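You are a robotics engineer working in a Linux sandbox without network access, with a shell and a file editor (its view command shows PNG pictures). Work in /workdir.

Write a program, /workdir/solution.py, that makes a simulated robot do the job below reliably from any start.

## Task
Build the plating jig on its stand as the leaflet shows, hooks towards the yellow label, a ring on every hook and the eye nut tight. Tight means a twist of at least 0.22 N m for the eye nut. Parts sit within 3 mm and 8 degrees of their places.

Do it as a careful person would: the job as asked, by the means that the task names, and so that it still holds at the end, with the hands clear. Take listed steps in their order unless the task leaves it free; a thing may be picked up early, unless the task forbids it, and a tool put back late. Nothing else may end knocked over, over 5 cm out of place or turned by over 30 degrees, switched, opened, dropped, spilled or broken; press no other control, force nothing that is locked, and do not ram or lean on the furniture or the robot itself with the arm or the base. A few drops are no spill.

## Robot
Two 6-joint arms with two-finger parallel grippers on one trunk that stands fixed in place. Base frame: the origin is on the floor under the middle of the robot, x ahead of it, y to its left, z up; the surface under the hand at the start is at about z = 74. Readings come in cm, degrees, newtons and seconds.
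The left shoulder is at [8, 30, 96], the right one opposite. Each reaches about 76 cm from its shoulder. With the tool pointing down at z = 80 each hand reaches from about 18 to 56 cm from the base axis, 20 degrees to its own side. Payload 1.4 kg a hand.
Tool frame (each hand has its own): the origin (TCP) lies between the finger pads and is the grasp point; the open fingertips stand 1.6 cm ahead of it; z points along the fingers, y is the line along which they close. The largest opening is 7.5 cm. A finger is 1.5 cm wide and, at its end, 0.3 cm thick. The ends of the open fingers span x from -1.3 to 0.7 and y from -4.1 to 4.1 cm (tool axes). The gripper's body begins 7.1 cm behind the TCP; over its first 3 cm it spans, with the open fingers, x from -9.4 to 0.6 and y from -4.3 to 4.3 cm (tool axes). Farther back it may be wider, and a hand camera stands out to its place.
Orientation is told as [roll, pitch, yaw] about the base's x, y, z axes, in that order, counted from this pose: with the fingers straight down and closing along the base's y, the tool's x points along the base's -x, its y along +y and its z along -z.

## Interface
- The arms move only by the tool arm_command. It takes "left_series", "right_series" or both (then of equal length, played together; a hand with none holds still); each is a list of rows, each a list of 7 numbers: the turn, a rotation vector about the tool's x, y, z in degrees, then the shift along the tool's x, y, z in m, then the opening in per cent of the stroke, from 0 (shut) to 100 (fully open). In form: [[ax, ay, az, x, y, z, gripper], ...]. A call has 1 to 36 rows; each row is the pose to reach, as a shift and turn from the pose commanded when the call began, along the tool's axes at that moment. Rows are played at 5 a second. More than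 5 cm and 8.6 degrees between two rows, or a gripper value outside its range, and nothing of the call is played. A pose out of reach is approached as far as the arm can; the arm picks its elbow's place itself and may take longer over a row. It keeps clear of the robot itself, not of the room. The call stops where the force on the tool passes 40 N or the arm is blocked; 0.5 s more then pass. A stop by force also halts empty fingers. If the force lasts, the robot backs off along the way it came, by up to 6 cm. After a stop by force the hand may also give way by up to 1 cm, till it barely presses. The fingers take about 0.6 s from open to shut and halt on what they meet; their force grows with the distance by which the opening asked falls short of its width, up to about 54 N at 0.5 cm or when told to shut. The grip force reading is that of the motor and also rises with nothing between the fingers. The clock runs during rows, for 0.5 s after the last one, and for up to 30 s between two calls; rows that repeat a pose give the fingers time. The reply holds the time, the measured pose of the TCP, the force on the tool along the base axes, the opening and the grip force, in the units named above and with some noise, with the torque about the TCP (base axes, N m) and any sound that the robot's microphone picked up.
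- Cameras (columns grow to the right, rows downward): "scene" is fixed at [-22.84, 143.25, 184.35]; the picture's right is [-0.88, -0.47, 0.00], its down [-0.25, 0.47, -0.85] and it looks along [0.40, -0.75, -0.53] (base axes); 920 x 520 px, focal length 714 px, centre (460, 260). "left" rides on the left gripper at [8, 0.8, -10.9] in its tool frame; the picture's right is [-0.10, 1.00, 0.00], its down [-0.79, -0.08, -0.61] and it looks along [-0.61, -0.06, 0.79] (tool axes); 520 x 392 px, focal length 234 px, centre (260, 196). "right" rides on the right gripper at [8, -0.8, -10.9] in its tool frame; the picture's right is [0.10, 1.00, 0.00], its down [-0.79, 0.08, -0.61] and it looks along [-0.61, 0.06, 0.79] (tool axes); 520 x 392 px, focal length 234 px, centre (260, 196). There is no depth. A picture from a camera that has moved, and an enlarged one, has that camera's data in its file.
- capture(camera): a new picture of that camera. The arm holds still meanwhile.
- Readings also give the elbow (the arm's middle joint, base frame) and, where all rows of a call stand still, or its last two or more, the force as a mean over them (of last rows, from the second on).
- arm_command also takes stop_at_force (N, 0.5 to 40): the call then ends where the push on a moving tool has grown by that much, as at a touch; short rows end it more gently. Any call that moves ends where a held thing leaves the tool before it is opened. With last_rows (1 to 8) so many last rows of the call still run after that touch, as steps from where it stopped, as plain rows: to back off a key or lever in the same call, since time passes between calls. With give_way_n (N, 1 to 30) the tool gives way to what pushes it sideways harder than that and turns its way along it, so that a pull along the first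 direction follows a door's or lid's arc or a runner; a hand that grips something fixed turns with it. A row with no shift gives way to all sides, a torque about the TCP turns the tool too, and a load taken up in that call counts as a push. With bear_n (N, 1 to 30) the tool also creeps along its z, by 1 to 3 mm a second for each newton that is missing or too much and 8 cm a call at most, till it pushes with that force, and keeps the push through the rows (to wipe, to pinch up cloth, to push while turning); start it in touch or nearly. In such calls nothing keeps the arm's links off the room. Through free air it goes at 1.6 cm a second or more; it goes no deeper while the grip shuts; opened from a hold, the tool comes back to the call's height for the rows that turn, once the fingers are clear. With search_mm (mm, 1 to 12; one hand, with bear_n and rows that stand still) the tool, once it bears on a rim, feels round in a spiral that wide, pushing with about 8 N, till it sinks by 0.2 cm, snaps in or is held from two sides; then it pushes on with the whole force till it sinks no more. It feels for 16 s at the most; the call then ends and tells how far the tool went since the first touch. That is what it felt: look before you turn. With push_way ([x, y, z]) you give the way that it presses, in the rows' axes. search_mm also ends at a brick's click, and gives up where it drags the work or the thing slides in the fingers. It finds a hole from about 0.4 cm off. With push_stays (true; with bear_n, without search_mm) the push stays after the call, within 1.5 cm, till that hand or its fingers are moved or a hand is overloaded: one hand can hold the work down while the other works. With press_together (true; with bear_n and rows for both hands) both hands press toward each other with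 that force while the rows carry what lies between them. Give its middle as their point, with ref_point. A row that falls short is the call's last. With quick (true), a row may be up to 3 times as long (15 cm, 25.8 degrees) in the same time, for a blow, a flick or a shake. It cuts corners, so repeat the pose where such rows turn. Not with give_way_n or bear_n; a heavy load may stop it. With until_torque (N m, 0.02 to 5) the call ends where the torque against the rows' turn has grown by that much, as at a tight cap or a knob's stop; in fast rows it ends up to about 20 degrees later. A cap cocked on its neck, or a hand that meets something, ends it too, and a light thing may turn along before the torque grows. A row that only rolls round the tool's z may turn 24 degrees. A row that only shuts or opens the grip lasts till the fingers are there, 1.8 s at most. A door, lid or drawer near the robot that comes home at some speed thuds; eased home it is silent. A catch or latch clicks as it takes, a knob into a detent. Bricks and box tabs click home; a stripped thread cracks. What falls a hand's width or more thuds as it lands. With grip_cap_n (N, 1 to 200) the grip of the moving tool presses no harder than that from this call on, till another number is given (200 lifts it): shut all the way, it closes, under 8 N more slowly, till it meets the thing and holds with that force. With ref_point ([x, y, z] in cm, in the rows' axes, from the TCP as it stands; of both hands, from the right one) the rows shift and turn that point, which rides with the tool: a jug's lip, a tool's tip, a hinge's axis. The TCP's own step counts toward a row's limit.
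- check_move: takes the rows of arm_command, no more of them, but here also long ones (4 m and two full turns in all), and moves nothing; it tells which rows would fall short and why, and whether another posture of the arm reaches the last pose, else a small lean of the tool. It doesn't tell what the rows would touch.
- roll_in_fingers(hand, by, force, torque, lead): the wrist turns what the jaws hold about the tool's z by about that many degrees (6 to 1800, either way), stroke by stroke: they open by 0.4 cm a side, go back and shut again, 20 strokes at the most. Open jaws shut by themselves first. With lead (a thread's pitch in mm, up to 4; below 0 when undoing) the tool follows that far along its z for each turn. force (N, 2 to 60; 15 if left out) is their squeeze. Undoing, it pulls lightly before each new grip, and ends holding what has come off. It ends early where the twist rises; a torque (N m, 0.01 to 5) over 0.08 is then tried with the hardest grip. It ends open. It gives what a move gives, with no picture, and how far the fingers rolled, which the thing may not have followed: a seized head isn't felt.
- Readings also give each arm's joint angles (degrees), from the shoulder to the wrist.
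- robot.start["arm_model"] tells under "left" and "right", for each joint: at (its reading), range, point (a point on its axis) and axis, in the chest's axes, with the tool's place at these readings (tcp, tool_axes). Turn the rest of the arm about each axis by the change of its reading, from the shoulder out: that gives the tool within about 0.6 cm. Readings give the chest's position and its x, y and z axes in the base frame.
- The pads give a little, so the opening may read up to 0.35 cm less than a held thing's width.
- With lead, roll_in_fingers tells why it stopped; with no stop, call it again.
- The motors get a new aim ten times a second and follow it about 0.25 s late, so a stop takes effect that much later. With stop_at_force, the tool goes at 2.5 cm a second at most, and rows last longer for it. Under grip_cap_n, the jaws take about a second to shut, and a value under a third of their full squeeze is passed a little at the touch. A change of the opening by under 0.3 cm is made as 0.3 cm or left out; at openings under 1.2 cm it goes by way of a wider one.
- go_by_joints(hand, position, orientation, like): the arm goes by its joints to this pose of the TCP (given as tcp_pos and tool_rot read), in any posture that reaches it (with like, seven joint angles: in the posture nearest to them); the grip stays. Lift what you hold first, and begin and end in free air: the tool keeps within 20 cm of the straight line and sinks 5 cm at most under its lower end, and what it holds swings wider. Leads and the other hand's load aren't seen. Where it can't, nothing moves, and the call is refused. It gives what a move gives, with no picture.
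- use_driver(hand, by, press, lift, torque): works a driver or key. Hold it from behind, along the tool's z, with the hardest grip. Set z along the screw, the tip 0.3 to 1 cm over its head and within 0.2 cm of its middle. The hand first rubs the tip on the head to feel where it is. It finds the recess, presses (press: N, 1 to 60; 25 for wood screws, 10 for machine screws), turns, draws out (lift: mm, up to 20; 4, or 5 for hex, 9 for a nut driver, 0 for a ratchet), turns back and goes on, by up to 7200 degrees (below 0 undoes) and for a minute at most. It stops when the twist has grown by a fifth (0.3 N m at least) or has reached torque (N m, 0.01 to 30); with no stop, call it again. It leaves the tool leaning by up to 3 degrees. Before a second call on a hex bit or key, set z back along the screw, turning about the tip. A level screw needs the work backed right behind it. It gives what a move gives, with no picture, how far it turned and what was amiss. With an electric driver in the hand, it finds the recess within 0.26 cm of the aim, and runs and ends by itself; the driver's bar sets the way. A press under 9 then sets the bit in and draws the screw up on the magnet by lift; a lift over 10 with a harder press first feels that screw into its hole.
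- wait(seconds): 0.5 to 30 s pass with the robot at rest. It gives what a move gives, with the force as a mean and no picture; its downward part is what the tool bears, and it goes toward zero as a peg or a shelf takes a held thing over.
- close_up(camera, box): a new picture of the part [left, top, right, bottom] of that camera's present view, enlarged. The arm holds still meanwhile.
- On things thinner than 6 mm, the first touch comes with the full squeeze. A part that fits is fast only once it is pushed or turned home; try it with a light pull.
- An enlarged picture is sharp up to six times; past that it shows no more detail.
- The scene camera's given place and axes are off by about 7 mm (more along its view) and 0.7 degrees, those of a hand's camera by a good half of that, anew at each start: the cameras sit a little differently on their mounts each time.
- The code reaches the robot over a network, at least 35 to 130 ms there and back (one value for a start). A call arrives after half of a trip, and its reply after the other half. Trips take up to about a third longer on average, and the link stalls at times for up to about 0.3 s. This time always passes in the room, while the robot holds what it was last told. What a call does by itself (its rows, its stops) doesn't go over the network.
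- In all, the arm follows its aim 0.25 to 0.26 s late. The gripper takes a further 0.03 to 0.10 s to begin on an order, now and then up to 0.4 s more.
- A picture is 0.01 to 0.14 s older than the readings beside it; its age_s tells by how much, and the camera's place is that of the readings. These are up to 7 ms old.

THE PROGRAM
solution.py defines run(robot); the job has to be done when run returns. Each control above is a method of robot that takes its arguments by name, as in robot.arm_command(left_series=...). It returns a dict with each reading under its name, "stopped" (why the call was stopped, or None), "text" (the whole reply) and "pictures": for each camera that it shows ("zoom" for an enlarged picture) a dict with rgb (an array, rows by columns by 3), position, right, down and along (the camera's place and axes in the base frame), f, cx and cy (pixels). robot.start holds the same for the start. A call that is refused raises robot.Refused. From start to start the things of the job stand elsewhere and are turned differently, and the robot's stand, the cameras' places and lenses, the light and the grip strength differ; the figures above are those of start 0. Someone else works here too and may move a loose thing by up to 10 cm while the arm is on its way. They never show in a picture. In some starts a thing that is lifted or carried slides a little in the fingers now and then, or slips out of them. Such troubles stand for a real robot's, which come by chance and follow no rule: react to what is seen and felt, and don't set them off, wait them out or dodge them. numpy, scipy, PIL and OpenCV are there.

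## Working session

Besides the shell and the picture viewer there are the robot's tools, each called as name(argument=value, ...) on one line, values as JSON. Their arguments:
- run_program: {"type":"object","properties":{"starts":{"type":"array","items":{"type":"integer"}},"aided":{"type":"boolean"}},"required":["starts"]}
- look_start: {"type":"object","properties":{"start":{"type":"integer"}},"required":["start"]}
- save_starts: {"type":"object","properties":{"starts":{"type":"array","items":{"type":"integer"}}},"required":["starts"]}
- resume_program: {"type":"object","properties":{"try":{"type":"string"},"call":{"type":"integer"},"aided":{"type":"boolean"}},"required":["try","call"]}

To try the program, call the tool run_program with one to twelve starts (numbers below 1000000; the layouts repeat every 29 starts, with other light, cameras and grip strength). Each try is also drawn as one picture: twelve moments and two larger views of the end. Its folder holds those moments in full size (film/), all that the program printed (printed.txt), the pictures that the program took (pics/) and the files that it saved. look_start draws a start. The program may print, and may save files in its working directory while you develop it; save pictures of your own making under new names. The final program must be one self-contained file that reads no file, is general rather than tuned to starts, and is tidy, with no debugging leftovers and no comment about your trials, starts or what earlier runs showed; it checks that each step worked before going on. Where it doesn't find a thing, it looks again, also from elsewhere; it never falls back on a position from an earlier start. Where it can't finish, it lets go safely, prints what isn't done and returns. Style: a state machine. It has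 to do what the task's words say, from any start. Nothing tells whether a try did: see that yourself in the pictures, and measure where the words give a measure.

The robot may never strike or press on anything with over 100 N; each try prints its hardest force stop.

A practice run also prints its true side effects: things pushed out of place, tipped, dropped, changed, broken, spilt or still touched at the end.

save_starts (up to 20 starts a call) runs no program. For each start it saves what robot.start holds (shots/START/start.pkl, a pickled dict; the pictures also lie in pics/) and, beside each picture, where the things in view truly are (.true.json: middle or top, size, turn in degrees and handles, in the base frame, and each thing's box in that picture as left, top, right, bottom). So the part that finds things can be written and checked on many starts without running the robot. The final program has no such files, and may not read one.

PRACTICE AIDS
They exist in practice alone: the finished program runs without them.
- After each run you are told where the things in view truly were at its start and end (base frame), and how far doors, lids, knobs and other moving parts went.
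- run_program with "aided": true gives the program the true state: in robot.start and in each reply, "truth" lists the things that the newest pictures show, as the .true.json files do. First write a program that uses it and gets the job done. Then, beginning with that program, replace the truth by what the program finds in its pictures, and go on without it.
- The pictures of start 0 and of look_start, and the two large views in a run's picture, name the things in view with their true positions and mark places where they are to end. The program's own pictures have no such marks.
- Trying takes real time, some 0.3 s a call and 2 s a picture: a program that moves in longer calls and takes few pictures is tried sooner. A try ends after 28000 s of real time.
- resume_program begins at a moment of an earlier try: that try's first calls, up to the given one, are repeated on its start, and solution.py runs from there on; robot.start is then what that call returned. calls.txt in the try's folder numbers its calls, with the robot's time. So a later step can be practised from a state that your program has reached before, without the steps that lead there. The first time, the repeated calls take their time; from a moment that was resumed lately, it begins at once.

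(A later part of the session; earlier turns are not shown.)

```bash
        self.bench.look(self.plan.hand, [self.plan.thing])
        self.plan.hand.line(self.way_in()[-1], 0.2, free=False)
        return self.release

    def put_aside(self):
        """Sets the held part on a free spot of the table, to take it anew."""
        hand, thing, _, hold, _ = self.plan
        spots = self.planner.free_spots(thing, 40)
        lowest = (carry(thing.world(), load_balls(thing.kind)[:, :3])[:, 2] - load_balls(thing.kind)[:, 3]).min()
        as_held = pose(thing.world()[:3, :3], (0, 0, TABLE + thing.world()[2, 3] - lowest))
        for rest in list(spots) + [shift(*spot[:2, 3]) @ turn("z", 30 * RANDOM.normal()) @ as_held for spot in spots]:
            berth = table_berth(thing.kind, rest)
            if self.planner.places(hand, berth, [hold._replace(pose=inverse(thing.T))])[0][0] > 0:
                self.plan = self.plan._replace(berth=berth)
                return self.bring
        raise Trouble(f"there is no room for the {thing.kind}")

    def release(self):
        hand, thing, _, hold, berth = self.plan
        self.escape = [hand.pose() @ shift(z=-STAND_OFF)]
        hand.load, berth.thing = None, thing
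        thing.put(berth.anchor, berth.rest, berth.slack)
        hand.grip(hold.width + LET_GO, 3)
        hand.line(self.escape.pop(), 0.25)
        return self.check

    def check(self):
        hand, thing, _, _, berth = self.plan
        if thing.kind in RING_KINDS and berth.anchor is not None:
            berth.anchor.stir(0.6)
            seen = self.watch(carry(thing.world(), thing.shape.corners), [berth.anchor, thing], (-45, 45), (20, 50))[1]
        else:
            seen = self.bench.look(hand, [thing])[0]
        if not (seen or self.seek(thing)):
            thing.lost, berth.thing = True, None
            raise Trouble(f"the {thing.kind} is not where it was put")
        if berth.anchor is not None:
            self.troubles = self.searches = 0
            if thing.kind == "bar":
                level = sum(each.kind == "bar" and each.thing is not None for each in self.berths) - 1
                after = self.berths.index(berth) + 1
                self.berths[after:after] = hook_berths(thing, RING_KINDS[level])
        return self.choose

    def screw(self):
        return self.finish

    # ------------------------------------------------------------ when things go wrong, and the end

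    def recover(self):
        """Backs out of a tight place, then goes on with the part if it is still held."""
        if self.plan is None:
            return self.choose if self.berths else self.survey
        hand, thing = self.plan.hand, self.plan.thing
        if hand.load is not None and hand.width < 0.05:
            thing.put(None, thing.world(), ON_TABLE)
            hand.load, thing.lost = None, True
        if hand.load is None and self.escape:
            hand.grip(self.plan.hold.width + GAPE, 3)
        escape, self.escape = self.escape, []
        for T in escape:
            hand.line(T, 0.25, free=False)
        return self.choose if hand.load is None else self.bring

    def finish(self):
        for hand in self.bench.hands:
            try:
                self.bench.park(hand)
            except Trouble as trouble:
                print(f"the {hand.side} hand is not parked: {trouble}")
        print("not done:", [berth.kind for berth in self.berths if berth.thing is None])


def run(robot):
    builder = Builder(robot)
    builder.run(builder.survey)
E
cat > dev/hooks.py <<'E'


# ================= practice hooks =================
import pickle, time, os, sys, traceback, types
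np.set_printoptions(precision=2, suppress=True, linewidth=200)
class Dev: n=0; calls=0; t=0; pend=None; verbose=True; log=None; stop=None
def six(T): return step_of(T)*[1,1,1,57.296,57.296,57.296]
def say(*a):
    if Dev.log is None: Dev.log=open('log.txt','w')
    print(f'[{Dev.t:.0f}s c{Dev.calls}]',*a,flush=True,file=Dev.log)
_print=print
def print(*a,**k):
    if 'file' not in k: say('!!',*a);_print(f'[{Dev.t:.0f}s]',*a,flush=True)
    else: _print(*a,**k)
class Spy:
    def __init__(s,robot): s.r=robot;s.start=robot.start;s.Refused=robot.Refused
    def __getstate__(s): return {}
    def __getattr__(s,name):
        if name.startswith('__') or name=='r': raise AttributeError(name)
        f=getattr(s.r,name)
        def call(**kw):
            r=f(**kw);Dev.calls+=1;Dev.t=r.get('time',Dev.t)
            if r.get('stopped'): say('STOPPED',r['stopped'])
            for line in r.get('text','').split('\n'):
                if any(w in line.lower() for w in('sound','heard','microphone','out of reach')): say('  >>',line)
            return r
        return call
def flush_picture():
    if Dev.pend is None: return
    view,name,marks=Dev.pend;Dev.pend=None
    im=np.ascontiguousarray(view.rgb[:,:,::-1].astype(np.uint8))
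    for px,col in marks:
        for p in px: cv2.rectangle(im,(int(p[0]),int(p[1])),(int(p[0]),int(p[1])+1),col,-1)
    cv2.imwrite(name,np.ascontiguousarray(im[::-1,::-1]),[1,88])
_picture=Hand.picture
def picture(self,box=None):
    flush_picture();v=_picture(self,box);Dev.n+=1;v.n=Dev.n;v.side=self.side;v.call=Dev.calls;Dev.pend=(v,f'o{Dev.n:03d}.jpg',[]);return v
Hand.picture=picture
_fit=Bench.fit
def fit(self,view,thing,*a,**k):
    if self.surveyed and getattr(Dev,'keep',0):
        view.refresh();T=thing.world()
        pickle.dump(dict(call=view.call,n=view.n,kind=thing.kind,camera=view.camera,cast=view.cast,T=T,prior=self.belief.relative(thing,view.frame,T[:3,3])[1],slack=thing.slack,
            things=[(t.kind,t.world()) for t in self.things if t is not thing and not t.lost],hands=[(h.width,h.frames(h.joints)) for h in self.hands],held=any(h.load is thing for h in self.hands)),open('fits.pkl','ab'))
    r=_fit(self,view,thing,*a,**k);f=thing.last_fit
    if r is not None:
        if Dev.pend and Dev.pend[0] is view:
            view.refresh();Dev.pend[2].append((view.project(outline(view,thing.shape,thing.world(),self.hiders(thing),7)[0]),(255,0,255) if r else (0,0,255)))
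    if Dev.verbose and (self.surveyed or (thing.kind not in RING_KINDS and r is not None)): say(f'  p{view.n} {view.side[0]} f{view.focal:.0f} {thing.kind} {"ok" if r else "NO"} q{f.quality:.2f} n{f.count} s{f.surprise:.0f}',f.step*[1,1,1,57.3,57.3,57.3])
    return r
Bench.fit=fit
_steer=Hand.steer
def steer(self,goals,free=True,**o):
    r=_steer(self,goals,free,**o);T=self.frames(goals[-1])[-1]
    say(f'  mv {self.side[0]} {len(goals)} at',self.pose()[:3,3],'miss',self.miss(T),f'{apart(self.pose(),T)[1]:.1f} F',self.reply[self.side+'_ft_force'],'w',self.width);return r
Hand.steer=steer
_grip=Hand.grip
def grip(self,*a,**k):
    r=_grip(self,*a,**k);say('  grip',a,r,self.reply[self.side+'_grasp_force']);return r
Hand.grip=grip
def report(bench):
    for t in bench.things:
        if t.kind not in RING_KINDS: say(t.kind,six(t.world()),'LOST'*t.lost)
    for h in bench.hands: say(h.side,h.linkage.offsets,six(h.base.T),'lag',h.lag.T.ravel(),'cast',h.cast)
def checkpoint(b,name):
    m=types.ModuleType(__name__);m.__dict__.update(globals());old=sys.modules.get(__name__);sys.modules[__name__]=m
    t=b.bench.templates;b.bench.templates={};rs=[h.reply for h in b.bench.hands]
    for h in b.bench.hands: h.reply={k:v for k,v in h.reply.items() if k!='pictures'}
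    pickle.dump((b,Dev.calls,Dev.n),open(name,'wb'));b.bench.templates=t
    if old is not None: sys.modules[__name__]=old
class Unp(pickle.Unpickler):
    def find_class(s,mod,name): return globals()[name] if name in globals() and not mod.startswith(('numpy','scipy','builtins','collections')) else super().find_class(mod,name)
def restore(name,robot):
    b,Dev.calls,Dev.n=Unp(open(name,'rb')).load()
    for h in b.bench.hands: h.robot=robot
    for t in b.bench.things: t.shape=SHAPES[t.kind]
    return b
def traced(name):
    f=getattr(Builder,name)
    def g(self):
        say(f'== {name}',f'cpu {time.process_time():.0f}')
        if name in('choose','screw'):
            checkpoint(self,f'ck{Dev.calls:04d}.pkl')
            if not getattr(Dev,'rep',0): Dev.rep=1;report(self.bench)
            if Dev.stop and Dev.stop(self): return self.finish
        r=f(self)
        if name=='choose' and r is not None and r.__name__=='reach':
            p=self.plan;say('  plan',p.hand.side,p.thing.kind,p.thing.world()[:3,3],'z',(p.thing.world()@p.grasp)[:3,2],'cost %.2f'%p.hold.cost,'w',p.hold.width,'to',(p.berth.base()@p.berth.rest)[:3,3])
        return r
    g.__name__=name;setattr(Builder,name,g)
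for _n in 'survey search choose reach grasp pull bring thread hang set_down put_aside release check screw tighten inspect recover finish'.split():
    if hasattr(Builder,_n): traced(_n)
def go(robot,ck=None,state='survey'):
    try:
        robot=Spy(robot);b=Builder(robot) if ck is None else restore(ck,robot)
        b.run(getattr(b,state))
        report(b.bench)
    finally: flush_picture()
E
cat > dev/x5.py <<'E'
def run(robot):
    Dev.stop=lambda b:True
    go(robot)
E
./mk.sh dev/hooks.py dev/x5.py && time python -c "
exec(open('solution.py').read())
_print({k:len(v) for k,v in HOLDS.items()})"; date
```

```text
{'tube': 12, 'bar': 50, 'washer': 6, 'nut': 14, 'large ring': 78, 'triangle ring': 252, 'small ring': 60}
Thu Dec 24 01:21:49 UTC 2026
real	0m0.875s
user	0m0.811s
sys	0m0.098s
```

run_program(starts=[0,5,13,15,20,23,24,28])

```text
start 0: the program ran to its end; ended at 45 s after 30 calls; force stops 0; side effects: none; picture: runs/016_start0/film.png
truly, at the start (base frame, cm): spacer tube middle [46.6, 21.9, 77.0], turned 49.0 degrees; hook bar middle [36.0, 34.7, 74.8], turned -101.0 degrees; large ring middle [46.4, -13.7, 77.4], turned -90.0 degrees; large ring middle [50.2, -13.7, 77.4], turned -90.0 degrees; large ring middle [54.4, -13.7, 77.4], turned -90.0 degrees; large ring middle [59.0, -13.7, 77.4], turned -90.0 degrees; spacer tube middle [66.3, -5.4, 77.0], turned -152.0 degrees; hook bar middle [50.9, 41.0, 74.8], turned 101.0 degrees; triangle ring middle [46.2, -21.5, 77.1], turned -90.0 degrees; triangle ring middle [50.4, -21.5, 77.1], turned -90.0 degrees; triangle ring middle [54.6, -21.5, 77.1], turned -90.0 degrees; triangle ring middle [58.8, -21.5, 77.1], turned -90.0 degrees; spacer tube middle [41.3,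 -6.6, 77.0], turned 170.0 degrees; hook bar middle [71.5, 35.9, 74.8], turned -39.0 degrees; small ring middle [46.0, -29.3, 76.7], turned -90.0 degrees; small ring middle [50.2, -29.3, 76.7], turned -90.0 degrees
truly, at the end (base frame, cm): spacer tube middle [46.6, 21.9, 77.0], turned 49.0 degrees; hook bar middle [36.0, 34.7, 74.8], turned -101.0 degrees; large ring middle [46.4, -13.7, 77.4], turned -90.0 degrees; large ring middle [50.2, -13.7, 77.4], turned -90.0 degrees; large ring middle [54.4, -13.7, 77.4], turned -90.0 degrees; large ring middle [59.0, -13.7, 77.4], turned -90.0 degrees; spacer tube middle [66.3, -5.4, 77.0], turned -152.0 degrees; hook bar middle [50.9, 41.0, 74.8], turned 101.0 degrees; triangle ring middle [46.2, -21.5, 77.1], turned -90.0 degrees; triangle ring middle [50.4, -21.5, 77.1], turned -90.0 degrees; triangle ring middle [54.6, -21.5, 77.1], turned -90.0 degrees; triangle ring middle [58.8, -21.5, 77.1], turned -90.0 degrees; spacer tube middle [41.3, -6.6, 77.0], turned 170.0 degrees; hook bar middle [71.5, 35.9, 74.8], turned -39.0 degrees; small ring middle [46.0, -29.3, 76.7], turned -90.0 degrees; small ring middle [50.2, -29.3, 76.7], turned -90.0 degrees
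[45s] not done: ['tube', 'bar', 'tube', 'bar', 'tube', 'bar', 'washer', 'nut']

start 5: the program ran to its end; ended at 60 s after 46 calls; force stops 0; side effects: none; picture: runs/016_start5/film.png
truly, at the start (base frame, cm): spacer tube middle [28.2, 13.8, 77.0], turned -115.0 degrees; hook bar middle [30.4, 58.4, 74.8], turned 86.0 degrees; large ring middle [36.4, 1.3, 77.4], turned -90.0 degrees; large ring middle [40.2, 1.3, 77.4], turned -90.0 degrees; large ring middle [44.4, 1.3, 77.4], turned -90.0 degrees; large ring middle [49.0, 1.3, 77.4], turned -90.0 degrees; spacer tube middle [58.5, 14.6, 77.0], turned -152.0 degrees; hook bar middle [42.7, 55.5, 74.8], turned -94.0 degrees; triangle ring middle [36.2, -6.5, 77.1], turned -90.0 degrees; triangle ring middle [40.4, -6.5, 77.1], turned -90.0 degrees; triangle ring middle [44.6, -6.5, 77.1], turned -90.0 degrees; triangle ring middle [48.8, -6.5, 77.1], turned -90.0 degrees; spacer tube middle [57.0, 22.1, 77.0], turned -47.0 degrees; hook bar middle [70.6, 48.7, 74.8], turned 67.0 degrees; small ring middle [36.0, -14.3, 76.7], turned -90.0 degrees; small ring middle [40.2, -14.3, 76.7], turned -90.0 degrees
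truly, at the end (base frame, cm): spacer tube middle [28.2, 13.8, 77.0], turned -115.0 degrees; hook bar middle [30.4, 58.4, 74.8], turned 86.0 degrees; large ring middle [36.4, 1.3, 77.4], turned -90.0 degrees; large ring middle [40.2, 1.3, 77.4], turned -90.0 degrees; large ring middle [44.4, 1.3, 77.4], turned -90.0 degrees; large ring middle [49.0, 1.3, 77.4], turned -90.0 degrees; spacer tube middle [58.5, 14.6, 77.0], turned -152.0 degrees; hook bar middle [42.7, 55.5, 74.8], turned -94.0 degrees; triangle ring middle [36.2, -6.5, 77.1], turned -90.0 degrees; triangle ring middle [40.4, -6.5, 77.1], turned -90.0 degrees; triangle ring middle [44.6, -6.5, 77.1], turned -90.0 degrees; triangle ring middle [48.8, -6.5, 77.1], turned -90.0 degrees; spacer tube middle [57.0, 22.1, 77.0], turned -47.0 degrees; hook bar middle [70.6, 48.7, 74.8], turned 67.0 degrees; small ring middle [44.4, -14.3, 76.7], turned -90.0 degrees; small ring middle [48.6, -14.3, 76.7], turned -90.0 degrees
[60s] not done: ['tube', 'bar', 'tube', 'bar', 'tube', 'bar', 'washer', 'nut']

start 13: the program ran to its end; ended at 148 s after 75 calls; force stops 0; side effects: none; picture: runs/016_start13/film.png
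truly, at the start (base frame, cm): spacer tube middle [30.1, -17.4, 77.0], turned 142.0 degrees; hook bar middle [38.2, 36.4, 74.8], turned 90.0 degrees; large ring middle [41.4, -18.7, 77.4], turned -90.0 degrees; large ring middle [45.2, -18.7, 77.4], turned -90.0 degrees; large ring middle [49.4, -18.7, 77.4], turned -90.0 degrees; large ring middle [54.0, -18.7, 77.4], turned -90.0 degrees; spacer tube middle [66.5, 5.3, 77.0], turned 57.0 degrees; hook bar middle [48.6, 34.6, 74.8], turned -91.0 degrees; triangle ring middle [41.2, -26.5, 77.1], turned -90.0 degrees; triangle ring middle [45.4, -26.5, 77.1], turned -90.0 degrees; triangle ring middle [49.6, -26.5, 77.1], turned -90.0 degrees; triangle ring middle [53.8, -26.5, 77.1], turned -90.0 degrees; hook bar middle [72.7, 22.5, 74.8], turned 166.0 degrees; small ring middle [41.0, -34.3, 76.7], turned -90.0 degrees; small ring middle [45.2, -34.3, 76.7], turned -90.0 degrees; small ring middle [49.4, -34.3, 76.7], turned -90.0 degrees
truly, at the end (base frame, cm): spacer tube middle [30.1, -17.4, 77.0], turned 142.0 degrees; hook bar middle [38.2, 36.4, 74.8], turned 90.0 degrees; large ring middle [41.4, -18.7, 77.4], turned -90.0 degrees; large ring middle [45.2, -18.7, 77.4], turned -90.0 degrees; large ring middle [49.4, -18.7, 77.4], turned -90.0 degrees; large ring middle [54.0, -18.7, 77.4], turned -90.0 degrees; spacer tube middle [66.5, 5.3, 77.0], turned 57.0 degrees; hook bar middle [48.6, 34.6, 74.8], turned -91.0 degrees; triangle ring middle [41.2, -26.5, 77.1], turned -90.0 degrees; triangle ring middle [45.4, -26.5, 77.1], turned -90.0 degrees; triangle ring middle [49.6, -26.5, 77.1], turned -90.0 degrees; triangle ring middle [53.8, -26.5, 77.1], turned -90.0 degrees; spacer tube middle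 [35.6, 0.4, 77.0], turned -11.0 degrees; hook bar middle [72.7, 22.5, 74.8], turned 166.0 degrees; small ring middle [41.0, -34.3, 76.7], turned -90.0 degrees; small ring middle [45.2, -34.3, 76.7], turned -90.0 degrees
[148s] not done: ['tube', 'bar', 'tube', 'bar', 'tube', 'bar', 'washer', 'nut']

start 15: the program ran to its end; ended at 164 s after 101 calls; force stops 0; side effects: none; picture: runs/016_start15/film.png
truly, at the start (base frame, cm): spacer tube middle [35.3, 34.0, 77.0], turned -108.0 degrees; hook bar middle [25.4, 46.2, 74.8], turned 87.0 degrees; large ring middle [36.4, 1.3, 77.4], turned -90.0 degrees; large ring middle [40.2, 1.3, 77.4], turned -90.0 degrees; large ring middle [44.4, 1.3, 77.4], turned -90.0 degrees; large ring middle [49.0, 1.3, 77.4], turned -90.0 degrees; spacer tube middle [23.1, 25.3, 77.0], turned -18.0 degrees; hook bar middle [45.9, 57.3, 74.8], turned -79.0 degrees; triangle ring middle [36.2, -6.5, 77.1], turned -90.0 degrees; triangle ring middle [40.4, -6.5, 77.1], turned -90.0 degrees; triangle ring middle [44.6, -6.5, 77.1], turned -90.0 degrees; triangle ring middle [48.8, -6.5, 77.1], turned -90.0 degrees; spacer tube middle [41.5, 35.7, 77.0], turned 107.0 degrees; hook bar middle [60.5, 44.7, 74.8], turned 110.0 degrees; small ring middle [36.0, -14.3, 76.7], turned -90.0 degrees; small ring middle [40.2, -14.3, 76.7], turned -90.0 degrees
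truly, at the end (base frame, cm): spacer tube middle [35.3, 34.0, 77.0], turned -108.0 degrees; hook bar middle [25.4, 46.2, 74.8], turned 87.0 degrees; large ring middle [36.4, 1.3, 77.4], turned -90.0 degrees; large ring middle [40.2, 1.3, 77.4], turned -90.0 degrees; large ring middle [44.4, 1.3, 77.4], turned -90.0 degrees; large ring middle [49.0, 1.3, 77.4], turned -90.0 degrees; spacer tube middle [23.1, 25.3, 77.0], turned -18.0 degrees; hook bar middle [45.9, 57.3, 74.8], turned -79.0 degrees; triangle ring middle [36.2, -6.5, 77.1], turned -90.0 degrees; triangle ring middle [40.4, -6.5, 77.1], turned -90.0 degrees; triangle ring middle [44.6, -6.5, 77.1], turned -90.0 degrees; triangle ring middle [48.8, -6.5, 77.1], turned -90.0 degrees; spacer tube middle [41.5, 35.7, 77.0], turned 107.0 degrees; hook bar middle [60.5, 44.7, 74.8], turned 110.0 degrees; small ring middle [36.0, -14.3, 76.7], turned -90.0 degrees; small ring middle [40.2, -14.3, 76.7], turned -90.0 degrees
[164s] not done: ['tube', 'bar', 'tube', 'bar', 'tube', 'bar', 'washer', 'nut']

start 20: the program ran to its end; ended at 176 s after 102 calls; force stops 0; side effects: none; picture: runs/016_start20/film.png
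truly, at the start (base frame, cm): spacer tube middle [40.7, 4.0, 77.0], turned -80.0 degrees; hook bar middle [36.5, 40.0, 74.8], turned -79.0 degrees; large ring middle [46.4, -8.7, 77.4], turned -90.0 degrees; large ring middle [50.2, -8.7, 77.4], turned -90.0 degrees; large ring middle [54.4, -8.7, 77.4], turned -90.0 degrees; large ring middle [59.0, -8.7, 77.4], turned -90.0 degrees; spacer tube middle [46.9, 44.4, 77.0], turned 164.0 degrees; hook bar middle [59.5, 27.2, 74.8], turned 1.0 degrees; triangle ring middle [46.2, -16.5, 77.1], turned -90.0 degrees; triangle ring middle [50.4, -16.5, 77.1], turned -90.0 degrees; triangle ring middle [54.6, -16.5, 77.1], turned -90.0 degrees; triangle ring middle [58.8, -16.5, 77.1], turned -90.0 degrees; spacer tube middle [45.9, 2.2, 77.0], turned -1.0 degrees; hook bar middle [74.9, 47.5, 74.8], turned -65.0 degrees; small ring middle [46.0, -24.3, 76.7], turned -90.0 degrees; small ring middle [50.2, -24.3, 76.7], turned -90.0 degrees
truly, at the end (base frame, cm): spacer tube middle [40.7, 4.0, 77.0], turned -80.0 degrees; hook bar middle [36.5, 40.0, 74.8], turned -79.0 degrees; large ring middle [46.4, -8.7, 77.4], turned -90.0 degrees; large ring middle [50.2, -8.7, 77.4], turned -90.0 degrees; large ring middle [54.4, -8.7, 77.4], turned -90.0 degrees; large ring middle [59.0, -8.7, 77.4], turned -90.0 degrees; spacer tube middle [46.9, 44.4, 77.0], turned 164.0 degrees; hook bar middle [59.5, 27.2, 74.8], turned 1.0 degrees; triangle ring middle [46.2, -16.5, 77.1], turned -90.0 degrees; triangle ring middle [50.4, -16.5, 77.1], turned -90.0 degrees; triangle ring middle [54.6, -16.5, 77.1], turned -90.0 degrees; triangle ring middle [58.8, -16.5, 77.1], turned -90.0 degrees; spacer tube middle [45.9, 2.2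, 77.0], turned -1.0 degrees; hook bar middle [74.9, 47.5, 74.8], turned -65.0 degrees; small ring middle [46.0, -24.3, 76.7], turned -90.0 degrees; small ring middle [50.2, -24.3, 76.7], turned -90.0 degrees
[176s] not done: []

start 23: the program ran to its end; ended at 46 s after 29 calls; force stops 0; side effects: none; picture: runs/016_start23/film.png
truly, at the start (base frame, cm): spacer tube middle [38.8, -0.7, 77.0], turned -113.0 degrees; hook bar middle [32.8, 41.2, 74.8], turned -118.0 degrees; large ring middle [41.4, -13.7, 77.4], turned -90.0 degrees; large ring middle [45.2, -13.7, 77.4], turned -90.0 degrees; large ring middle [49.4, -13.7, 77.4], turned -90.0 degrees; large ring middle [54.0, -13.7, 77.4], turned -90.0 degrees; spacer tube middle [36.0, 8.7, 77.0], turned 92.0 degrees; hook bar middle [45.8, 38.4, 74.8], turned -92.0 degrees; triangle ring middle [41.2, -21.5, 77.1], turned -90.0 degrees; triangle ring middle [45.4, -21.5, 77.1], turned -90.0 degrees; triangle ring middle [49.6, -21.5, 77.1], turned -90.0 degrees; triangle ring middle [53.8, -21.5, 77.1], turned -90.0 degrees; spacer tube middle [60.1, 18.6, 77.0], turned 142.0 degrees; hook bar middle [75.6, 31.7, 74.8], turned -18.0 degrees; small ring middle [41.0, -29.3, 76.7], turned -90.0 degrees; small ring middle [45.2, -29.3, 76.7], turned -90.0 degrees
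truly, at the end (base frame, cm): spacer tube middle [38.8, -0.7, 77.0], turned -113.0 degrees; hook bar middle [32.8, 41.2, 74.8], turned -118.0 degrees; large ring middle [41.4, -13.7, 77.4], turned -90.0 degrees; large ring middle [45.2, -13.7, 77.4], turned -90.0 degrees; large ring middle [49.4, -13.7, 77.4], turned -90.0 degrees; large ring middle [54.0, -13.7, 77.4], turned -90.0 degrees; spacer tube middle [36.0, 8.7, 77.0], turned 92.0 degrees; hook bar middle [45.8, 38.4, 74.8], turned -92.0 degrees; triangle ring middle [41.2, -21.5, 77.1], turned -90.0 degrees; triangle ring middle [45.4, -21.5, 77.1], turned -90.0 degrees; triangle ring middle [49.6, -21.5, 77.1], turned -90.0 degrees; triangle ring middle [53.8, -21.5, 77.1], turned -90.0 degrees; spacer tube middle [60.1, 18.6, 77.0], turned 142.0 degrees; hook bar middle [75.6, 31.7, 74.8], turned -18.0 degrees; small ring middle [41.0, -29.3, 76.7], turned -90.0 degrees; small ring middle [45.2, -29.3, 76.7], turned -90.0 degrees
[46s] not done: ['tube', 'bar', 'tube', 'bar', 'tube', 'bar', 'washer', 'nut']

start 24: the program ran to its end; ended at 61 s after 41 calls; force stops 0; side effects: none; picture: runs/016_start24/film.png
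truly, at the start (base frame, cm): spacer tube middle [34.6, 42.5, 77.0], turned -4.0 degrees; hook bar middle [43.9, 37.5, 74.8], turned -86.0 degrees; large ring middle [46.4, -13.7, 77.4], turned -90.0 degrees; large ring middle [50.2, -13.7, 77.4], turned -90.0 degrees; large ring middle [54.4, -13.7, 77.4], turned -90.0 degrees; large ring middle [59.0, -13.7, 77.4], turned -90.0 degrees; spacer tube middle [36.0, 26.8, 77.0], turned 144.0 degrees; hook bar middle [51.9, 35.1, 74.8], turned -89.0 degrees; triangle ring middle [46.2, -21.5, 77.1], turned -90.0 degrees; triangle ring middle [50.4, -21.5, 77.1], turned -90.0 degrees; triangle ring middle [54.6, -21.5, 77.1], turned -90.0 degrees; triangle ring middle [58.8, -21.5, 77.1], turned -90.0 degrees; spacer tube middle [44.2, 8.8, 77.0], turned -109.0 degrees; hook bar middle [77.5, 39.1, 74.8], turned -97.0 degrees; small ring middle [46.0, -29.3, 76.7], turned -90.0 degrees; small ring middle [50.2, -29.3, 76.7], turned -90.0 degrees
truly, at the end (base frame, cm): spacer tube middle [34.6, 42.5, 77.0], turned -4.0 degrees; hook bar middle [43.9, 37.5, 74.8], turned -86.0 degrees; large ring middle [46.4, -13.7, 77.4], turned -90.0 degrees; large ring middle [50.2, -13.7, 77.4], turned -90.0 degrees; large ring middle [54.4, -13.7, 77.4], turned -90.0 degrees; large ring middle [59.0, -13.7, 77.4], turned -90.0 degrees; spacer tube middle [36.0, 26.8, 77.0], turned 144.0 degrees; hook bar middle [51.9, 35.1, 74.8], turned -89.0 degrees; triangle ring middle [46.2, -21.5, 77.1], turned -90.0 degrees; triangle ring middle [50.4, -21.5, 77.1], turned -90.0 degrees; triangle ring middle [54.6, -21.5, 77.1], turned -90.0 degrees; triangle ring middle [58.8, -21.5, 77.1], turned -90.0 degrees; spacer tube middle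 [44.2, 8.8, 77.0], turned -109.0 degrees; hook bar middle [77.5, 39.1, 74.8], turned -97.0 degrees; small ring middle [46.0, -29.3, 76.7], turned -90.0 degrees; small ring middle [50.2, -29.3, 76.7], turned -90.0 degrees
[61s] not done: ['tube', 'bar', 'tube', 'bar', 'tube', 'bar', 'washer', 'nut']

start 28: the program ran to its end; ended at 51 s after 49 calls; force stops 0; side effects: none; picture: runs/016_start28/film.png
truly, at the start (base frame, cm): spacer tube middle [39.6, 34.4, 77.0], turned 10.0 degrees; hook bar middle [31.0, 76.5, 74.8], turned -62.0 degrees; large ring middle [36.4, 21.3, 77.4], turned -90.0 degrees; large ring middle [40.2, 21.3, 77.4], turned -90.0 degrees; large ring middle [44.4, 21.3, 77.4], turned -90.0 degrees; large ring middle [49.0, 21.3, 77.4], turned -90.0 degrees; spacer tube middle [28.7, 15.3, 77.0], turned 37.0 degrees; hook bar middle [47.5, 82.7, 74.8], turned -88.0 degrees; triangle ring middle [36.2, 13.5, 77.1], turned -90.0 degrees; triangle ring middle [40.4, 13.5, 77.1], turned -90.0 degrees; triangle ring middle [44.6, 13.5, 77.1], turned -90.0 degrees; triangle ring middle [48.8, 13.5, 77.1], turned -90.0 degrees; spacer tube middle [58.9, 45.3, 77.0], turned -141.0 degrees; hook bar middle [66.2, 71.5, 74.8], turned 45.0 degrees; small ring middle [36.0, 5.7, 76.7], turned -90.0 degrees; small ring middle [40.2, 5.7, 76.7], turned -90.0 degrees
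truly, at the end (base frame, cm): spacer tube middle [39.6, 34.4, 77.0], turned 10.0 degrees; hook bar middle [31.0, 76.5, 74.8], turned -62.0 degrees; large ring middle [36.4, 21.3, 77.4], turned -90.0 degrees; large ring middle [40.2, 21.3, 77.4], turned -90.0 degrees; large ring middle [44.4, 21.3, 77.4], turned -90.0 degrees; large ring middle [49.0, 21.3, 77.4], turned -90.0 degrees; spacer tube middle [28.7, 15.3, 77.0], turned 37.0 degrees; hook bar middle [47.5, 82.7, 74.8], turned -88.0 degrees; triangle ring middle [36.2, 13.5, 77.1], turned -90.0 degrees; triangle ring middle [40.4, 13.5, 77.1], turned -90.0 degrees; triangle ring middle [44.6, 13.5, 77.1], turned -90.0 degrees; triangle ring middle [48.8, 13.5, 77.1], turned -90.0 degrees; spacer tube middle [58.9, 45.3, 77.0], turned -141.0 degrees; hook bar middle [66.2, 71.5, 74.8], turned 45.0 degrees; small ring middle [40.2, 5.7, 76.7], turned -90.0 degrees; small ring middle [44.4, 5.7, 76.7], turned -90.0 degrees
[51s] not done: ['tube', 'bar', 'tube', 'bar', 'tube', 'bar', 'washer', 'nut']
```

```bash
cd /workdir; ls runs | tail -9; for s in 0 13 15 20; do echo "--- $s"; grep -v "  mv\|== " runs/016_start$s/log.txt | cut -c1-150 | awk '/ NO /{n++; if(n>8) next} {print}' | head -42; done
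```

```text
015_start24
016_start0
016_start13
016_start15
016_start20
016_start23
016_start24
016_start28
016_start5
--- 0
[13s c6]   p1 l f234 stand ok q0.92 n98 s14 [ 1.05 -0.89 -2.01  0.63  3.79 -1.25]
[13s c7]   p2 l f1168 tube ok q0.97 n115 s2 [-0.52 -0.14  0.02  0.32  0.07 -0.14]
[13s c8]   p3 l f1168 tube ok q0.99 n102 s9 [ 1.27 -2.42  0.03 -0.09 -0.07  1.86]
[13s c9]   p4 l f1159 tube ok q0.97 n114 s7 [ 2.04 -0.2   0.01  0.15 -0.02 -2.55]
[13s c10]   p5 l f1168 tube ok q1.00 n68 s17 [ 2.55 -1.84  0.09 -0.04 -0.08  4.62]
[13s c11]   p6 l f783 bar ok q0.90 n185 s1 [-0.15 -0.13 -0.08  0.02  0.11 -0.49]
[13s c12]   p7 l f1168 nut NO q0.49 n79 s1 [ 0.92 -0.29 -0.02  0.    0.01 13.68]
[13s c13]   p8 l f1168 nut NO q0.12 n123 s2 [ 0.74 -0.98  0.    0.    0.01 19.86]
[13s c14]   p9 l f1159 nut NO q0.48 n79 s7 [ 0.7   2.58 -0.05  0.03  0.01 -0.65]
[13s c15]   p10 l f1168 nut NO q0.48 n82 s8 [-1.63  2.61 -0.06  0.04 -0.03  1.36]
[13s c16]   p11 l f1168 washer ok q0.98 n55 s1 [ 0.69 -0.44  0.    0.   -0.   -0.66]
[23s c20]   p13 r f234 stand ok q0.77 n60 s10 [ 3.05 -0.2   0.19  2.01 -0.04  0.15]
[23s c21]   p14 r f1168 bar ok q0.89 n98 s6 [-0.26  0.69 -0.08 -0.9   0.24 -1.51]
[23s c22]   p15 r f1168 nut ok q0.92 n63 s2 [  0.13   0.5   -0.41   0.24  -0.07 -19.56]
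[33s c25]   p16 l f234 bar ok q1.00 n46 s9 [ 1.31 -0.37  0.42 -0.05 -0.81 -2.84]
[41s c28]   p17 r f234 leaflet ok q0.94 n78 s12 [-2.9   1.73  0.44  0.88 -0.14 -0.95]
[41s c29]   p18 r f1168 bar ok q0.88 n128 s3 [ 0.11  0.54 -0.48 -0.57 -0.18 -0.09]
[41s c29] stand [56.76 10.44 74.   -0.04  0.14 -0.8 ] 
[41s c29] tube [44.29 24.11 77.    0.01 -0.02 72.4 ] 
[41s c29] tube [38.33 -4.23 77.   -0.   -0.02 19.04] 
[41s c29] tube [63.29 -3.56 77.    0.01 -0.   49.39] 
[41s c29] bar [70.24 38.31 74.    0.    0.01 49.74] 
[41s c29] washer [  41.58    7.98   74.25    0.      0.   -154.62] 
[41s c29] rack [ 49.12 -19.31  74.     0.06   0.02  -1.64] 
[41s c29] bar [  46.21   42.56   74.      0.02   -0.12 -169.66] 
[41s c29] nut [ 32.66 -21.96  74.     0.03   0.02 -62.71] 
[41s c29] leaflet [ 75.56 -12.23  74.     0.06  -0.01  -2.89] 
[41s c29] bar [34.05 35.13 74.   -0.04 -0.01 -9.58] 
[41s c29] left [-0.97 -1.63  0.73 -0.4  -0.78 -1.22] [ 3.61 31.43 94.91 -0.09 -1.67  0.44] lag [-0.52  0.33 -0.05 -0.02 -0.49 -0.44  0.68  0.9   0.91 
[41s c29] right [ 0.98 -0.68  0.43  0.9   1.33  0.71] [  4.41 -29.58  95.93   0.06  -0.42   0.43] lag [-0.16  0.1  -0.39  0.27 -0.2  -0.28  0.66  0.79
[45s c30] !! not done: ['tube', 'bar', 'tube', 'bar', 'tube', 'bar', 'washer', 'nut']
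[45s c30] stand [56.76 10.44 74.   -0.04  0.14 -0.8 ] 
[45s c30] tube [44.29 24.11 77.    0.01 -0.02 72.4 ] 
[45s c30] tube [38.33 -4.23 77.   -0.   -0.02 19.04] 
[45s c30] tube [63.29 -3.56 77.    0.01 -0.   49.39] 
[45s c30] bar [70.24 38.31 74.    0.    0.01 49.74] 
[45s c30] washer [  41.58    7.98   74.25    0.      0.   -154.62] 
[45s c30] rack [ 49.12 -19.31  74.     0.06   0.02  -1.64] 
[45s c30] bar [  46.21   42.56   74.      0.02   -0.12 -169.66] 
[45s c30] nut [ 32.66 -21.96  74.     0.03   0.02 -62.71] 
[45s c30] leaflet [ 75.56 -12.23  74.     0.06  -0.01  -2.89] 
[45s c30] bar [34.05 35.13 74.   -0.04 -0.01 -9.58] 
--- 13
[13s c6]   p1 l f234 stand ok q0.84 n98 s3 [-1.71  1.28  0.86  0.55  0.23 -1.88]
[13s c6]   p1 l f234 leaflet NO q0.07 n72 s1 [ -0.23   0.3   -0.01   0.03   0.03 -10.04]
[13s c7]   p2 l f1159 tube ok q0.99 n112 s14 [ 0.93 -1.21 -0.48 -0.65 -1.33  4.62]
[13s c8]   p3 l f1168 tube ok q0.99 n119 s10 [ 0.4  -1.79  0.15 -0.18 -0.4  -0.32]
[13s c9]   p4 l f1168 tube ok q0.99 n70 s3 [ 1.12 -0.33  0.08 -0.03 -0.03  2.29]
[13s c10]   p5 l f1159 nut ok q0.91 n74 s4 [  0.83  -0.57  -0.05  -0.01  -0.23 -10.65]
[13s c11]   p6 l f1159 washer ok q1.00 n47 s1 [ 0.61  0.38 -0.01 -0.   -0.   -0.35]
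[21s c15]   p8 r f234 stand ok q0.89 n73 s4 [-2.03  1.24 -2.22  0.28  1.38  0.53]
[21s c16]   p9 r f1168 bar ok q0.91 n140 s1 [-0.35 -0.45  0.13  0.05 -0.07 -1.64]
[30s c19]   p10 l f234 bar ok q1.00 n44 s1 [ 0.17  0.71  0.02  0.3  -0.05  0.35]
[38s c22]   p11 r f234 stand ok q0.78 n40 s3 [ 0.31  0.08 -0.15  0.47  0.32 -0.55]
[38s c24]   p13 r f1168 bar ok q0.76 n123 s1 [ 0.14  0.05 -0.1  -0.17  0.01  1.35]
[38s c25]   p14 r f1168 bar ok q0.63 n139 s7 [ 0.28 -0.94 -0.32 -0.52 -0.16 -0.12]
[44s c28]   p15 l f234 stand ok q0.80 n88 s5 [-0.42  1.5  -1.29  1.    0.97  0.21]
[44s c28]   p15 l f234 bar ok q0.93 n42 s3 [ 0.54  1.01  0.16  0.07 -0.01 -1.71]
[44s c28]   p15 l f234 bar ok q1.00 n66 s5 [ 0.63  0.33 -0.06  0.04  0.01 -0.71]
[46s c30]   p16 l f234 stand ok q0.81 n86 s5 [-0.11  0.44 -0.19  0.6  -0.62 -0.18]
[46s c30]   p16 l f234 bar ok q0.89 n65 s1 [-0.07 -0.06 -0.    0.05  0.01  0.79]
[46s c30]   p16 l f234 bar ok q0.92 n48 s1 [-0.12  0.02 -0.02  0.05 -0.02  0.31]
[49s c32]   p17 l f234 stand ok q0.91 n74 s2 [-0.17 -0.12 -0.17 -0.06  0.48  0.02]
[49s c32]   p17 l f234 bar ok q0.88 n57 s6 [ 0.41 -0.07  0.    0.08 -0.12 -0.25]
[56s c35]   p18 r f234 stand ok q0.75 n92 s3 [ 0.39 -0.32  0.58 -0.09 -0.6  -0.36]
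[61s c37]   p19 l f234 stand ok q0.79 n131 s7 [ 0.03 -0.51 -0.34  0.02  0.33  0.38]
[69s c40]   p20 l f234 stand ok q0.79 n43 s0 [-0.04  0.08 -0.01 -0.06  0.11 -0.  ]
[69s c40]   p20 l f234 bar ok q0.90 n67 s0 [-0.1  -0.01  0.03  0.02 -0.   -0.2 ]
[69s c40]   p20 l f234 bar ok q0.98 n87 s0 [ 0.03 -0.03 -0.01 -0.01 -0.01 -0.15]
[69s c41]   p21 l f234 stand ok q0.79 n43 s0 [-0.01  0.01  0.02 -0.06  0.06 -0.05]
[69s c41]   p21 l f234 bar ok q0.86 n66 s0 [ 0.05 -0.01  0.01  0.01 -0.01 -0.06]
[69s c41]   p21 l f234 bar ok q0.99 n87 s0 [ 0.06  0.01 -0.01 -0.01 -0.01 -0.05]
[76s c44]   p22 r f234 stand ok q0.86 n72 s1 [-0.2   0.28 -0.11  0.2   0.23  0.17]
[84s c47]   p23 l f234 stand ok q0.84 n69 s1 [-0.15 -0.03  0.06 -0.23  0.11  0.05]
[84s c47]   p23 l f234 bar ok q0.95 n80 s0 [-0.03 -0.07 -0.02 -0.02  0.01  0.38]
[84s c47]   p23 l f234 bar ok q0.98 n45 s0 [ 0.01 -0.04  0.03  0.01  0.01  0.15]
[91s c50]   p24 r f234 stand ok q0.77 n43 s2 [ 0.05 -0.02 -0.24  0.19  0.41 -0.13]
[97s c53]   p25 l f234 bar ok q0.91 n56 s0 [-0.11  0.16 -0.1   0.05  0.13 -0.03]
[97s c53]   p25 l f234 bar ok q1.00 n75 s0 [ 0.01  0.03 -0.03  0.02 -0.   -0.22]
[100s c55]   p26 l f234 bar ok q1.00 n40 s1 [ 0.24  0.44  0.06  0.08 -0.1   0.11]
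[100s c55]   p26 l f234 bar ok q0.89 n82 s0 [-0.02  0.06  0.02  0.04 -0.01 -0.33]
[100s c56]   p27 l f234 bar ok q1.00 n40 s0 [-0.01  0.    0.01  0.   -0.01  0.01]
[100s c56]   p27 l f234 bar ok q0.90 n82 s0 [-0.    0.01 -0.    0.01 -0.01 -0.02]
[107s c59]   p28 r f234 stand ok q0.79 n92 s2 [ 0.3  -0.16  0.22  0.1  -0.3  -0.6 ]
[110s c61]   p29 r f234 stand ok q0.82 n120 s2 [-0.26  0.26 -0.3  -0.09  0.29  0.29]
--- 15
[13s c6]   p1 l f234 stand ok q0.91 n102 s3 [-0.88  0.37  1.95 -1.14 -0.74  2.91]
[13s c7]   p2 l f1168 tube NO q0.05 n88 s0 [-0.82 -0.05  0.01 -0.01  0.03 -0.75]
[13s c8]   p3 l f1159 tube NO q0.07 n117 s4 [-2.39 -0.26  0.02  0.01  0.04 -1.68]
[13s c9]   p4 l f1168 tube NO q0.04 n81 s0 [-0.53 -0.09  0.   -0.01 -0.02 -0.49]
[13s c12]   p7 l f1159 nut NO q0.59 n147 s1 [-0.08 -0.38 -0.23 -0.09 -0.51 -0.2 ]
[13s c13]   p8 l f1168 nut NO q0.19 n102 s1 [ 0.21 -0.89  0.16  0.01  0.33 17.43]
[13s c14]   p9 l f1168 nut NO q0.40 n80 s2 [-1.08  1.26 -0.15 -0.02 -0.28  7.44]
[13s c15]   p10 l f1159 nut NO q0.42 n79 s4 [ 1.22  1.11 -0.35 -0.09 -0.74  3.8 ]
[13s c16]   p11 l f1168 nut NO q0.14 n86 s3 [ -1.06  -0.01  -0.01  -0.29  -0.11 -39.35]
[13s c17]   p12 l f1168 washer ok q1.00 n59 s5 [-0.63 -0.92 -0.34 -0.16 -0.94 -1.99]
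[23s c21]   p14 r f234 stand ok q0.96 n49 s2 [-0.75 -0.17 -1.24 -1.26  0.98 -1.11]
[23s c22]   p15 r f1168 bar ok q0.91 n102 s1 [-0.12  0.35  0.   -0.16 -0.06  0.01]
[32s c29]   p20 l f234 stand ok q0.83 n121 s8 [-0.04 -0.76  0.31  0.05 -0.38 -0.12]
[32s c31]   p22 l f1168 tube ok q0.65 n115 s5 [-1.   -0.33 -0.08 -0.38 -0.31  2.9 ]
[32s c33]   p24 l f1168 tube ok q0.98 n123 s11 [ 1.02 -0.44 -0.12 -0.25 -0.66 -9.68]
[32s c34]   p25 l f1168 nut ok q0.65 n92 s0 [-0.05 -0.19  0.02 -0.01 -0.02  1.22]
[41s c37]   p26 r f234 stand ok q0.92 n59 s4 [ 1.01  0.07 -0.03  0.15 -0.82 -0.13]
[41s c38]   p27 r f1168 tube ok q0.99 n79 s13 [ 0.81  1.34  0.33 -0.28 -0.14 -0.56]
[41s c39]   p28 r f1168 bar ok q0.93 n108 s1 [ 0.06 -0.46  0.01  0.07  0.01  0.28]
[47s c42]   p29 l f234 stand ok q0.77 n117 s17 [-0.35  2.37 -0.51  1.65  0.78  0.34]
[47s c43]   p30 l f1159 tube ok q0.91 n93 s6 [ 1.38  0.19 -0.09 -0.14 -0.33 -5.75]
[47s c44]   p31 l f1168 tube ok q1.00 n88 s5 [-0.98  0.21 -0.08 -0.02 -0.37 -4.91]
[47s c45]   p32 l f674 bar ok q0.84 n220 s0 [-0.15 -0.19 -0.05 -0.04 -0.02 -0.13]
[50s c47]   p33 l f234 stand ok q0.91 n135 s17 [-0.67  0.97 -0.09  0.55  0.41  0.05]
[50s c47]   p33 l f234 bar ok q0.98 n60 s1 [-0.02 -0.29 -0.05 -0.03  0.03 -0.01]
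[50s c47]   p33 l f234 bar ok q0.94 n62 s1 [ 0.24  0.17 -0.03 -0.01 -0.    0.1 ]
[50s c48]   p34 l f234 stand ok q0.89 n135 s1 [-0.08  0.03  0.05 -0.06 -0.05 -0.04]
[50s c48]   p34 l f234 bar ok q0.97 n60 s0 [ 0.03 -0.   -0.02 -0.01  0.02 -0.04]
[50s c48]   p34 l f234 bar ok q0.93 n61 s0 [ 0.02  0.02 -0.02 -0.03 -0.01 -0.03]
[56s c51]   p35 r f234 stand ok q0.87 n92 s4 [ 0.11  0.61  1.02  0.75 -0.45  0.11]
[64s c55]   p37 l f234 stand ok q0.84 n112 s10 [-0.25  0.65  0.2  -0.17 -0.02  0.24]
[64s c55]   p37 l f234 bar ok q0.91 n45 s2 [-0.32  0.14 -0.01 -0.02  0.05 -0.18]
[64s c55]   p37 l f234 bar ok q0.95 n44 s0 [-0.13 -0.02 -0.02 -0.01  0.   -0.48]
[64s c55]   p37 l f234 bar ok q0.95 n64 s7 [ 0.72  0.12 -0.04 -0.01 -0.   -0.29]
[68s c57]   p38 l f234 stand ok q0.83 n128 s4 [ 0.26 -0.28  0.23  0.1  -0.27 -0.23]
[68s c57]   p38 l f234 bar ok q1.00 n67 s1 [-0.09 -0.02 -0.03 -0.02  0.03  0.63]
[84s c63]   p40 l f234 stand ok q0.88 n119 s3 [-0.07 -0.37  0.05 -0.1   0.11 -0.1 ]
[91s c66]   p41 r f234 stand ok q0.91 n77 s2 [ 0.34 -0.06 -0.06 -0.14 -0.41 -0.01]
[97s c69]   p42 l f234 stand ok q0.88 n117 s4 [-0.25  0.48 -0.21  0.37  0.37  0.03]
[97s c69]   p42 l f234 bar ok q0.97 n80 s0 [-0.07 -0.03  0.04  0.    0.01  0.28]
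[99s c71]   p43 l f234 stand ok q0.80 n150 s8 [ 0.14  0.12  0.01  0.54 -0.52 -0.29]
[99s c71]   p43 l f234 bar ok q0.98 n60 s3 [-0.42 -0.04 -0.07 -0.02  0.09  0.02]
--- 20
[13s c6]   p1 l f234 stand ok q0.84 n95 s4 [-0.3  -0.85 -0.38 -2.5   2.45  0.04]
[13s c6]   p1 l f234 leaflet NO q0.60 n65 s10 [ -1.89   2.81  -0.22   0.18   0.29 -10.69]
[13s c6]   p1 l f234 leaflet NO q0.03 n133 s0 [ 0.01  0.09 -0.    0.01 -0.   -4.04]
[13s c6]   p1 l f234 leaflet NO q0.58 n62 s4 [ -0.62   1.86   0.     0.01   0.02 -14.5 ]
[13s c7]   p2 l f1159 tube ok q0.99 n85 s7 [-1.05  1.31 -0.14  0.01 -0.7  -0.19]
[13s c8]   p3 l f1168 tube ok q0.98 n94 s3 [ 1.01 -0.69 -0.03 -0.11 -0.27  2.23]
[13s c9]   p4 l f1159 tube ok q0.98 n85 s9 [ 0.9  -2.2   0.03  0.07 -0.04  0.39]
[13s c10]   p5 l f684 bar ok q1.00 n155 s0 [-0.03  0.05 -0.05  0.04  0.09  0.  ]
[13s c12]   p7 l f1168 nut NO q0.36 n112 s1 [ 0.01 -0.09  0.12 -0.13 -0.07 -0.9 ]
[13s c13]   p8 l f1168 nut NO q0.33 n94 s1 [ 0.63 -0.02  0.03  0.04  0.03 -2.17]
[13s c14]   p9 l f1159 nut NO q0.49 n59 s6 [ 0.52  2.44 -0.09  0.09 -0.01 -3.13]
[13s c15]   p10 l f1168 nut NO q0.33 n109 s8 [  0.55  -2.6    0.01  -0.03   0.18 -25.65]
[13s c16]   p11 l f1168 nut NO q0.05 n98 s0 [ 0.22 -0.36 -0.    0.   -0.01 13.79]
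[13s c18]   p13 l f1168 washer ok q0.90 n69 s0 [ 0.09 -0.34  0.   -0.01 -0.01  2.05]
[23s c22]   p15 r f234 stand ok q0.95 n59 s1 [-0.39  1.31 -0.06  2.35  1.55 -0.67]
[23s c23]   p16 r f1159 tube ok q0.99 n67 s18 [ 0.82  1.7   0.59 -0.83  0.   11.88]
[23s c24]   p17 r f1168 bar ok q0.94 n108 s1 [ 0.38 -0.48 -0.   -0.04 -0.02  2.49]
[23s c25]   p18 r f1159 nut ok q0.97 n89 s0 [ 0.32  0.39 -0.04  0.03  0.   -3.17]
[32s c28]   p19 l f234 stand ok q0.86 n63 s4 [ 0.2   0.26 -0.4   0.33  0.29 -0.03]
[32s c28]   p19 l f234 bar ok q0.97 n61 s0 [ 0.02  0.04  0.04  0.01 -0.08 -0.1 ]
[32s c29]   p20 l f1159 tube ok q0.97 n80 s7 [ 0.83 -1.59  0.03  0.07 -0.08  0.28]
[32s c30]   p21 l f1159 tube ok q0.99 n77 s10 [-1.25  1.74  0.    0.17 -0.04 -6.9 ]
[40s c35]   p24 r f1159 tube ok q0.99 n101 s11 [ 0.76  1.22 -0.26 -0.63 -1.15  3.39]
[40s c36]   p25 r f1159 tube ok q0.97 n75 s5 [ 0.44  1.45 -0.18 -0.14 -0.03 -1.4 ]
[40s c37]   p26 r f1104 bar ok q0.89 n160 s4 [ 1.55 -0.2  -0.07 -0.05  0.08  0.84]
[47s c40]   p27 l f234 stand ok q0.83 n99 s3 [ 0.14  0.91 -0.22  0.83 -0.   -0.19]
[47s c40]   p27 l f234 bar ok q0.97 n40 s8 [ 1.23  1.8  -0.01  0.03  0.05 -1.37]
[47s c41]   p28 l f705 bar ok q0.97 n193 s2 [ 0.12 -0.13 -0.23 -0.15 -0.07 -0.17]
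[50s c43]   p29 l f234 stand ok q0.74 n108 s5 [ 0.43  0.17 -0.15  0.45 -0.28  0.01]
[50s c43]   p29 l f234 bar ok q1.00 n63 s1 [-0.13  0.02  0.08 -0.02 -0.12  0.09]
[50s c43]   p29 l f234 bar ok q0.89 n45 s4 [ 0.46 -0.58 -0.   -0.   -0.03 -1.09]
[50s c44]   p30 l f234 stand ok q0.71 n107 s1 [ 0.08 -0.06 -0.11  0.08  0.   -0.  ]
[50s c44]   p30 l f234 bar ok q1.00 n64 s1 [-0.05  0.01  0.04 -0.01 -0.09  0.03]
[50s c44]   p30 l f234 bar ok q0.96 n45 s0 [-0.06 -0.02  0.02  0.02  0.    0.07]
[57s c47]   p31 r f234 stand ok q0.82 n62 s5 [ 0.59 -0.46 -0.09  0.18  0.12 -0.65]
[57s c47]   p31 r f234 bar ok q0.93 n44 s14 [-0.38 -0.29 -0.1  -0.27 -0.15  1.28]
[65s c51]   p33 l f234 stand ok q0.82 n104 s3 [-0.32  0.19 -0.51  0.13  0.31 -0.02]
[65s c51]   p33 l f234 bar ok q0.97 n63 s1 [ 0.33 -0.01 -0.12 -0.04 -0.06 -0.14]
[69s c53]   p34 l f234 stand ok q0.87 n105 s2 [-0.14 -0.26  0.1  -0.29  0.08 -0.11]
[69s c53]   p34 l f234 bar ok q1.00 n56 s4 [ 0.35  0.21  0.03  0.05 -0.01 -1.  ]
[69s c53]   p34 l f234 bar ok q0.97 n40 s1 [ 0.19 -0.18 -0.04 -0.01  0.03 -1.18]
[83s c59]   p36 l f234 bar ok q1.00 n50 s1 [-0.18 -0.14 -0.17 -0.06  0.21  0.12]
```

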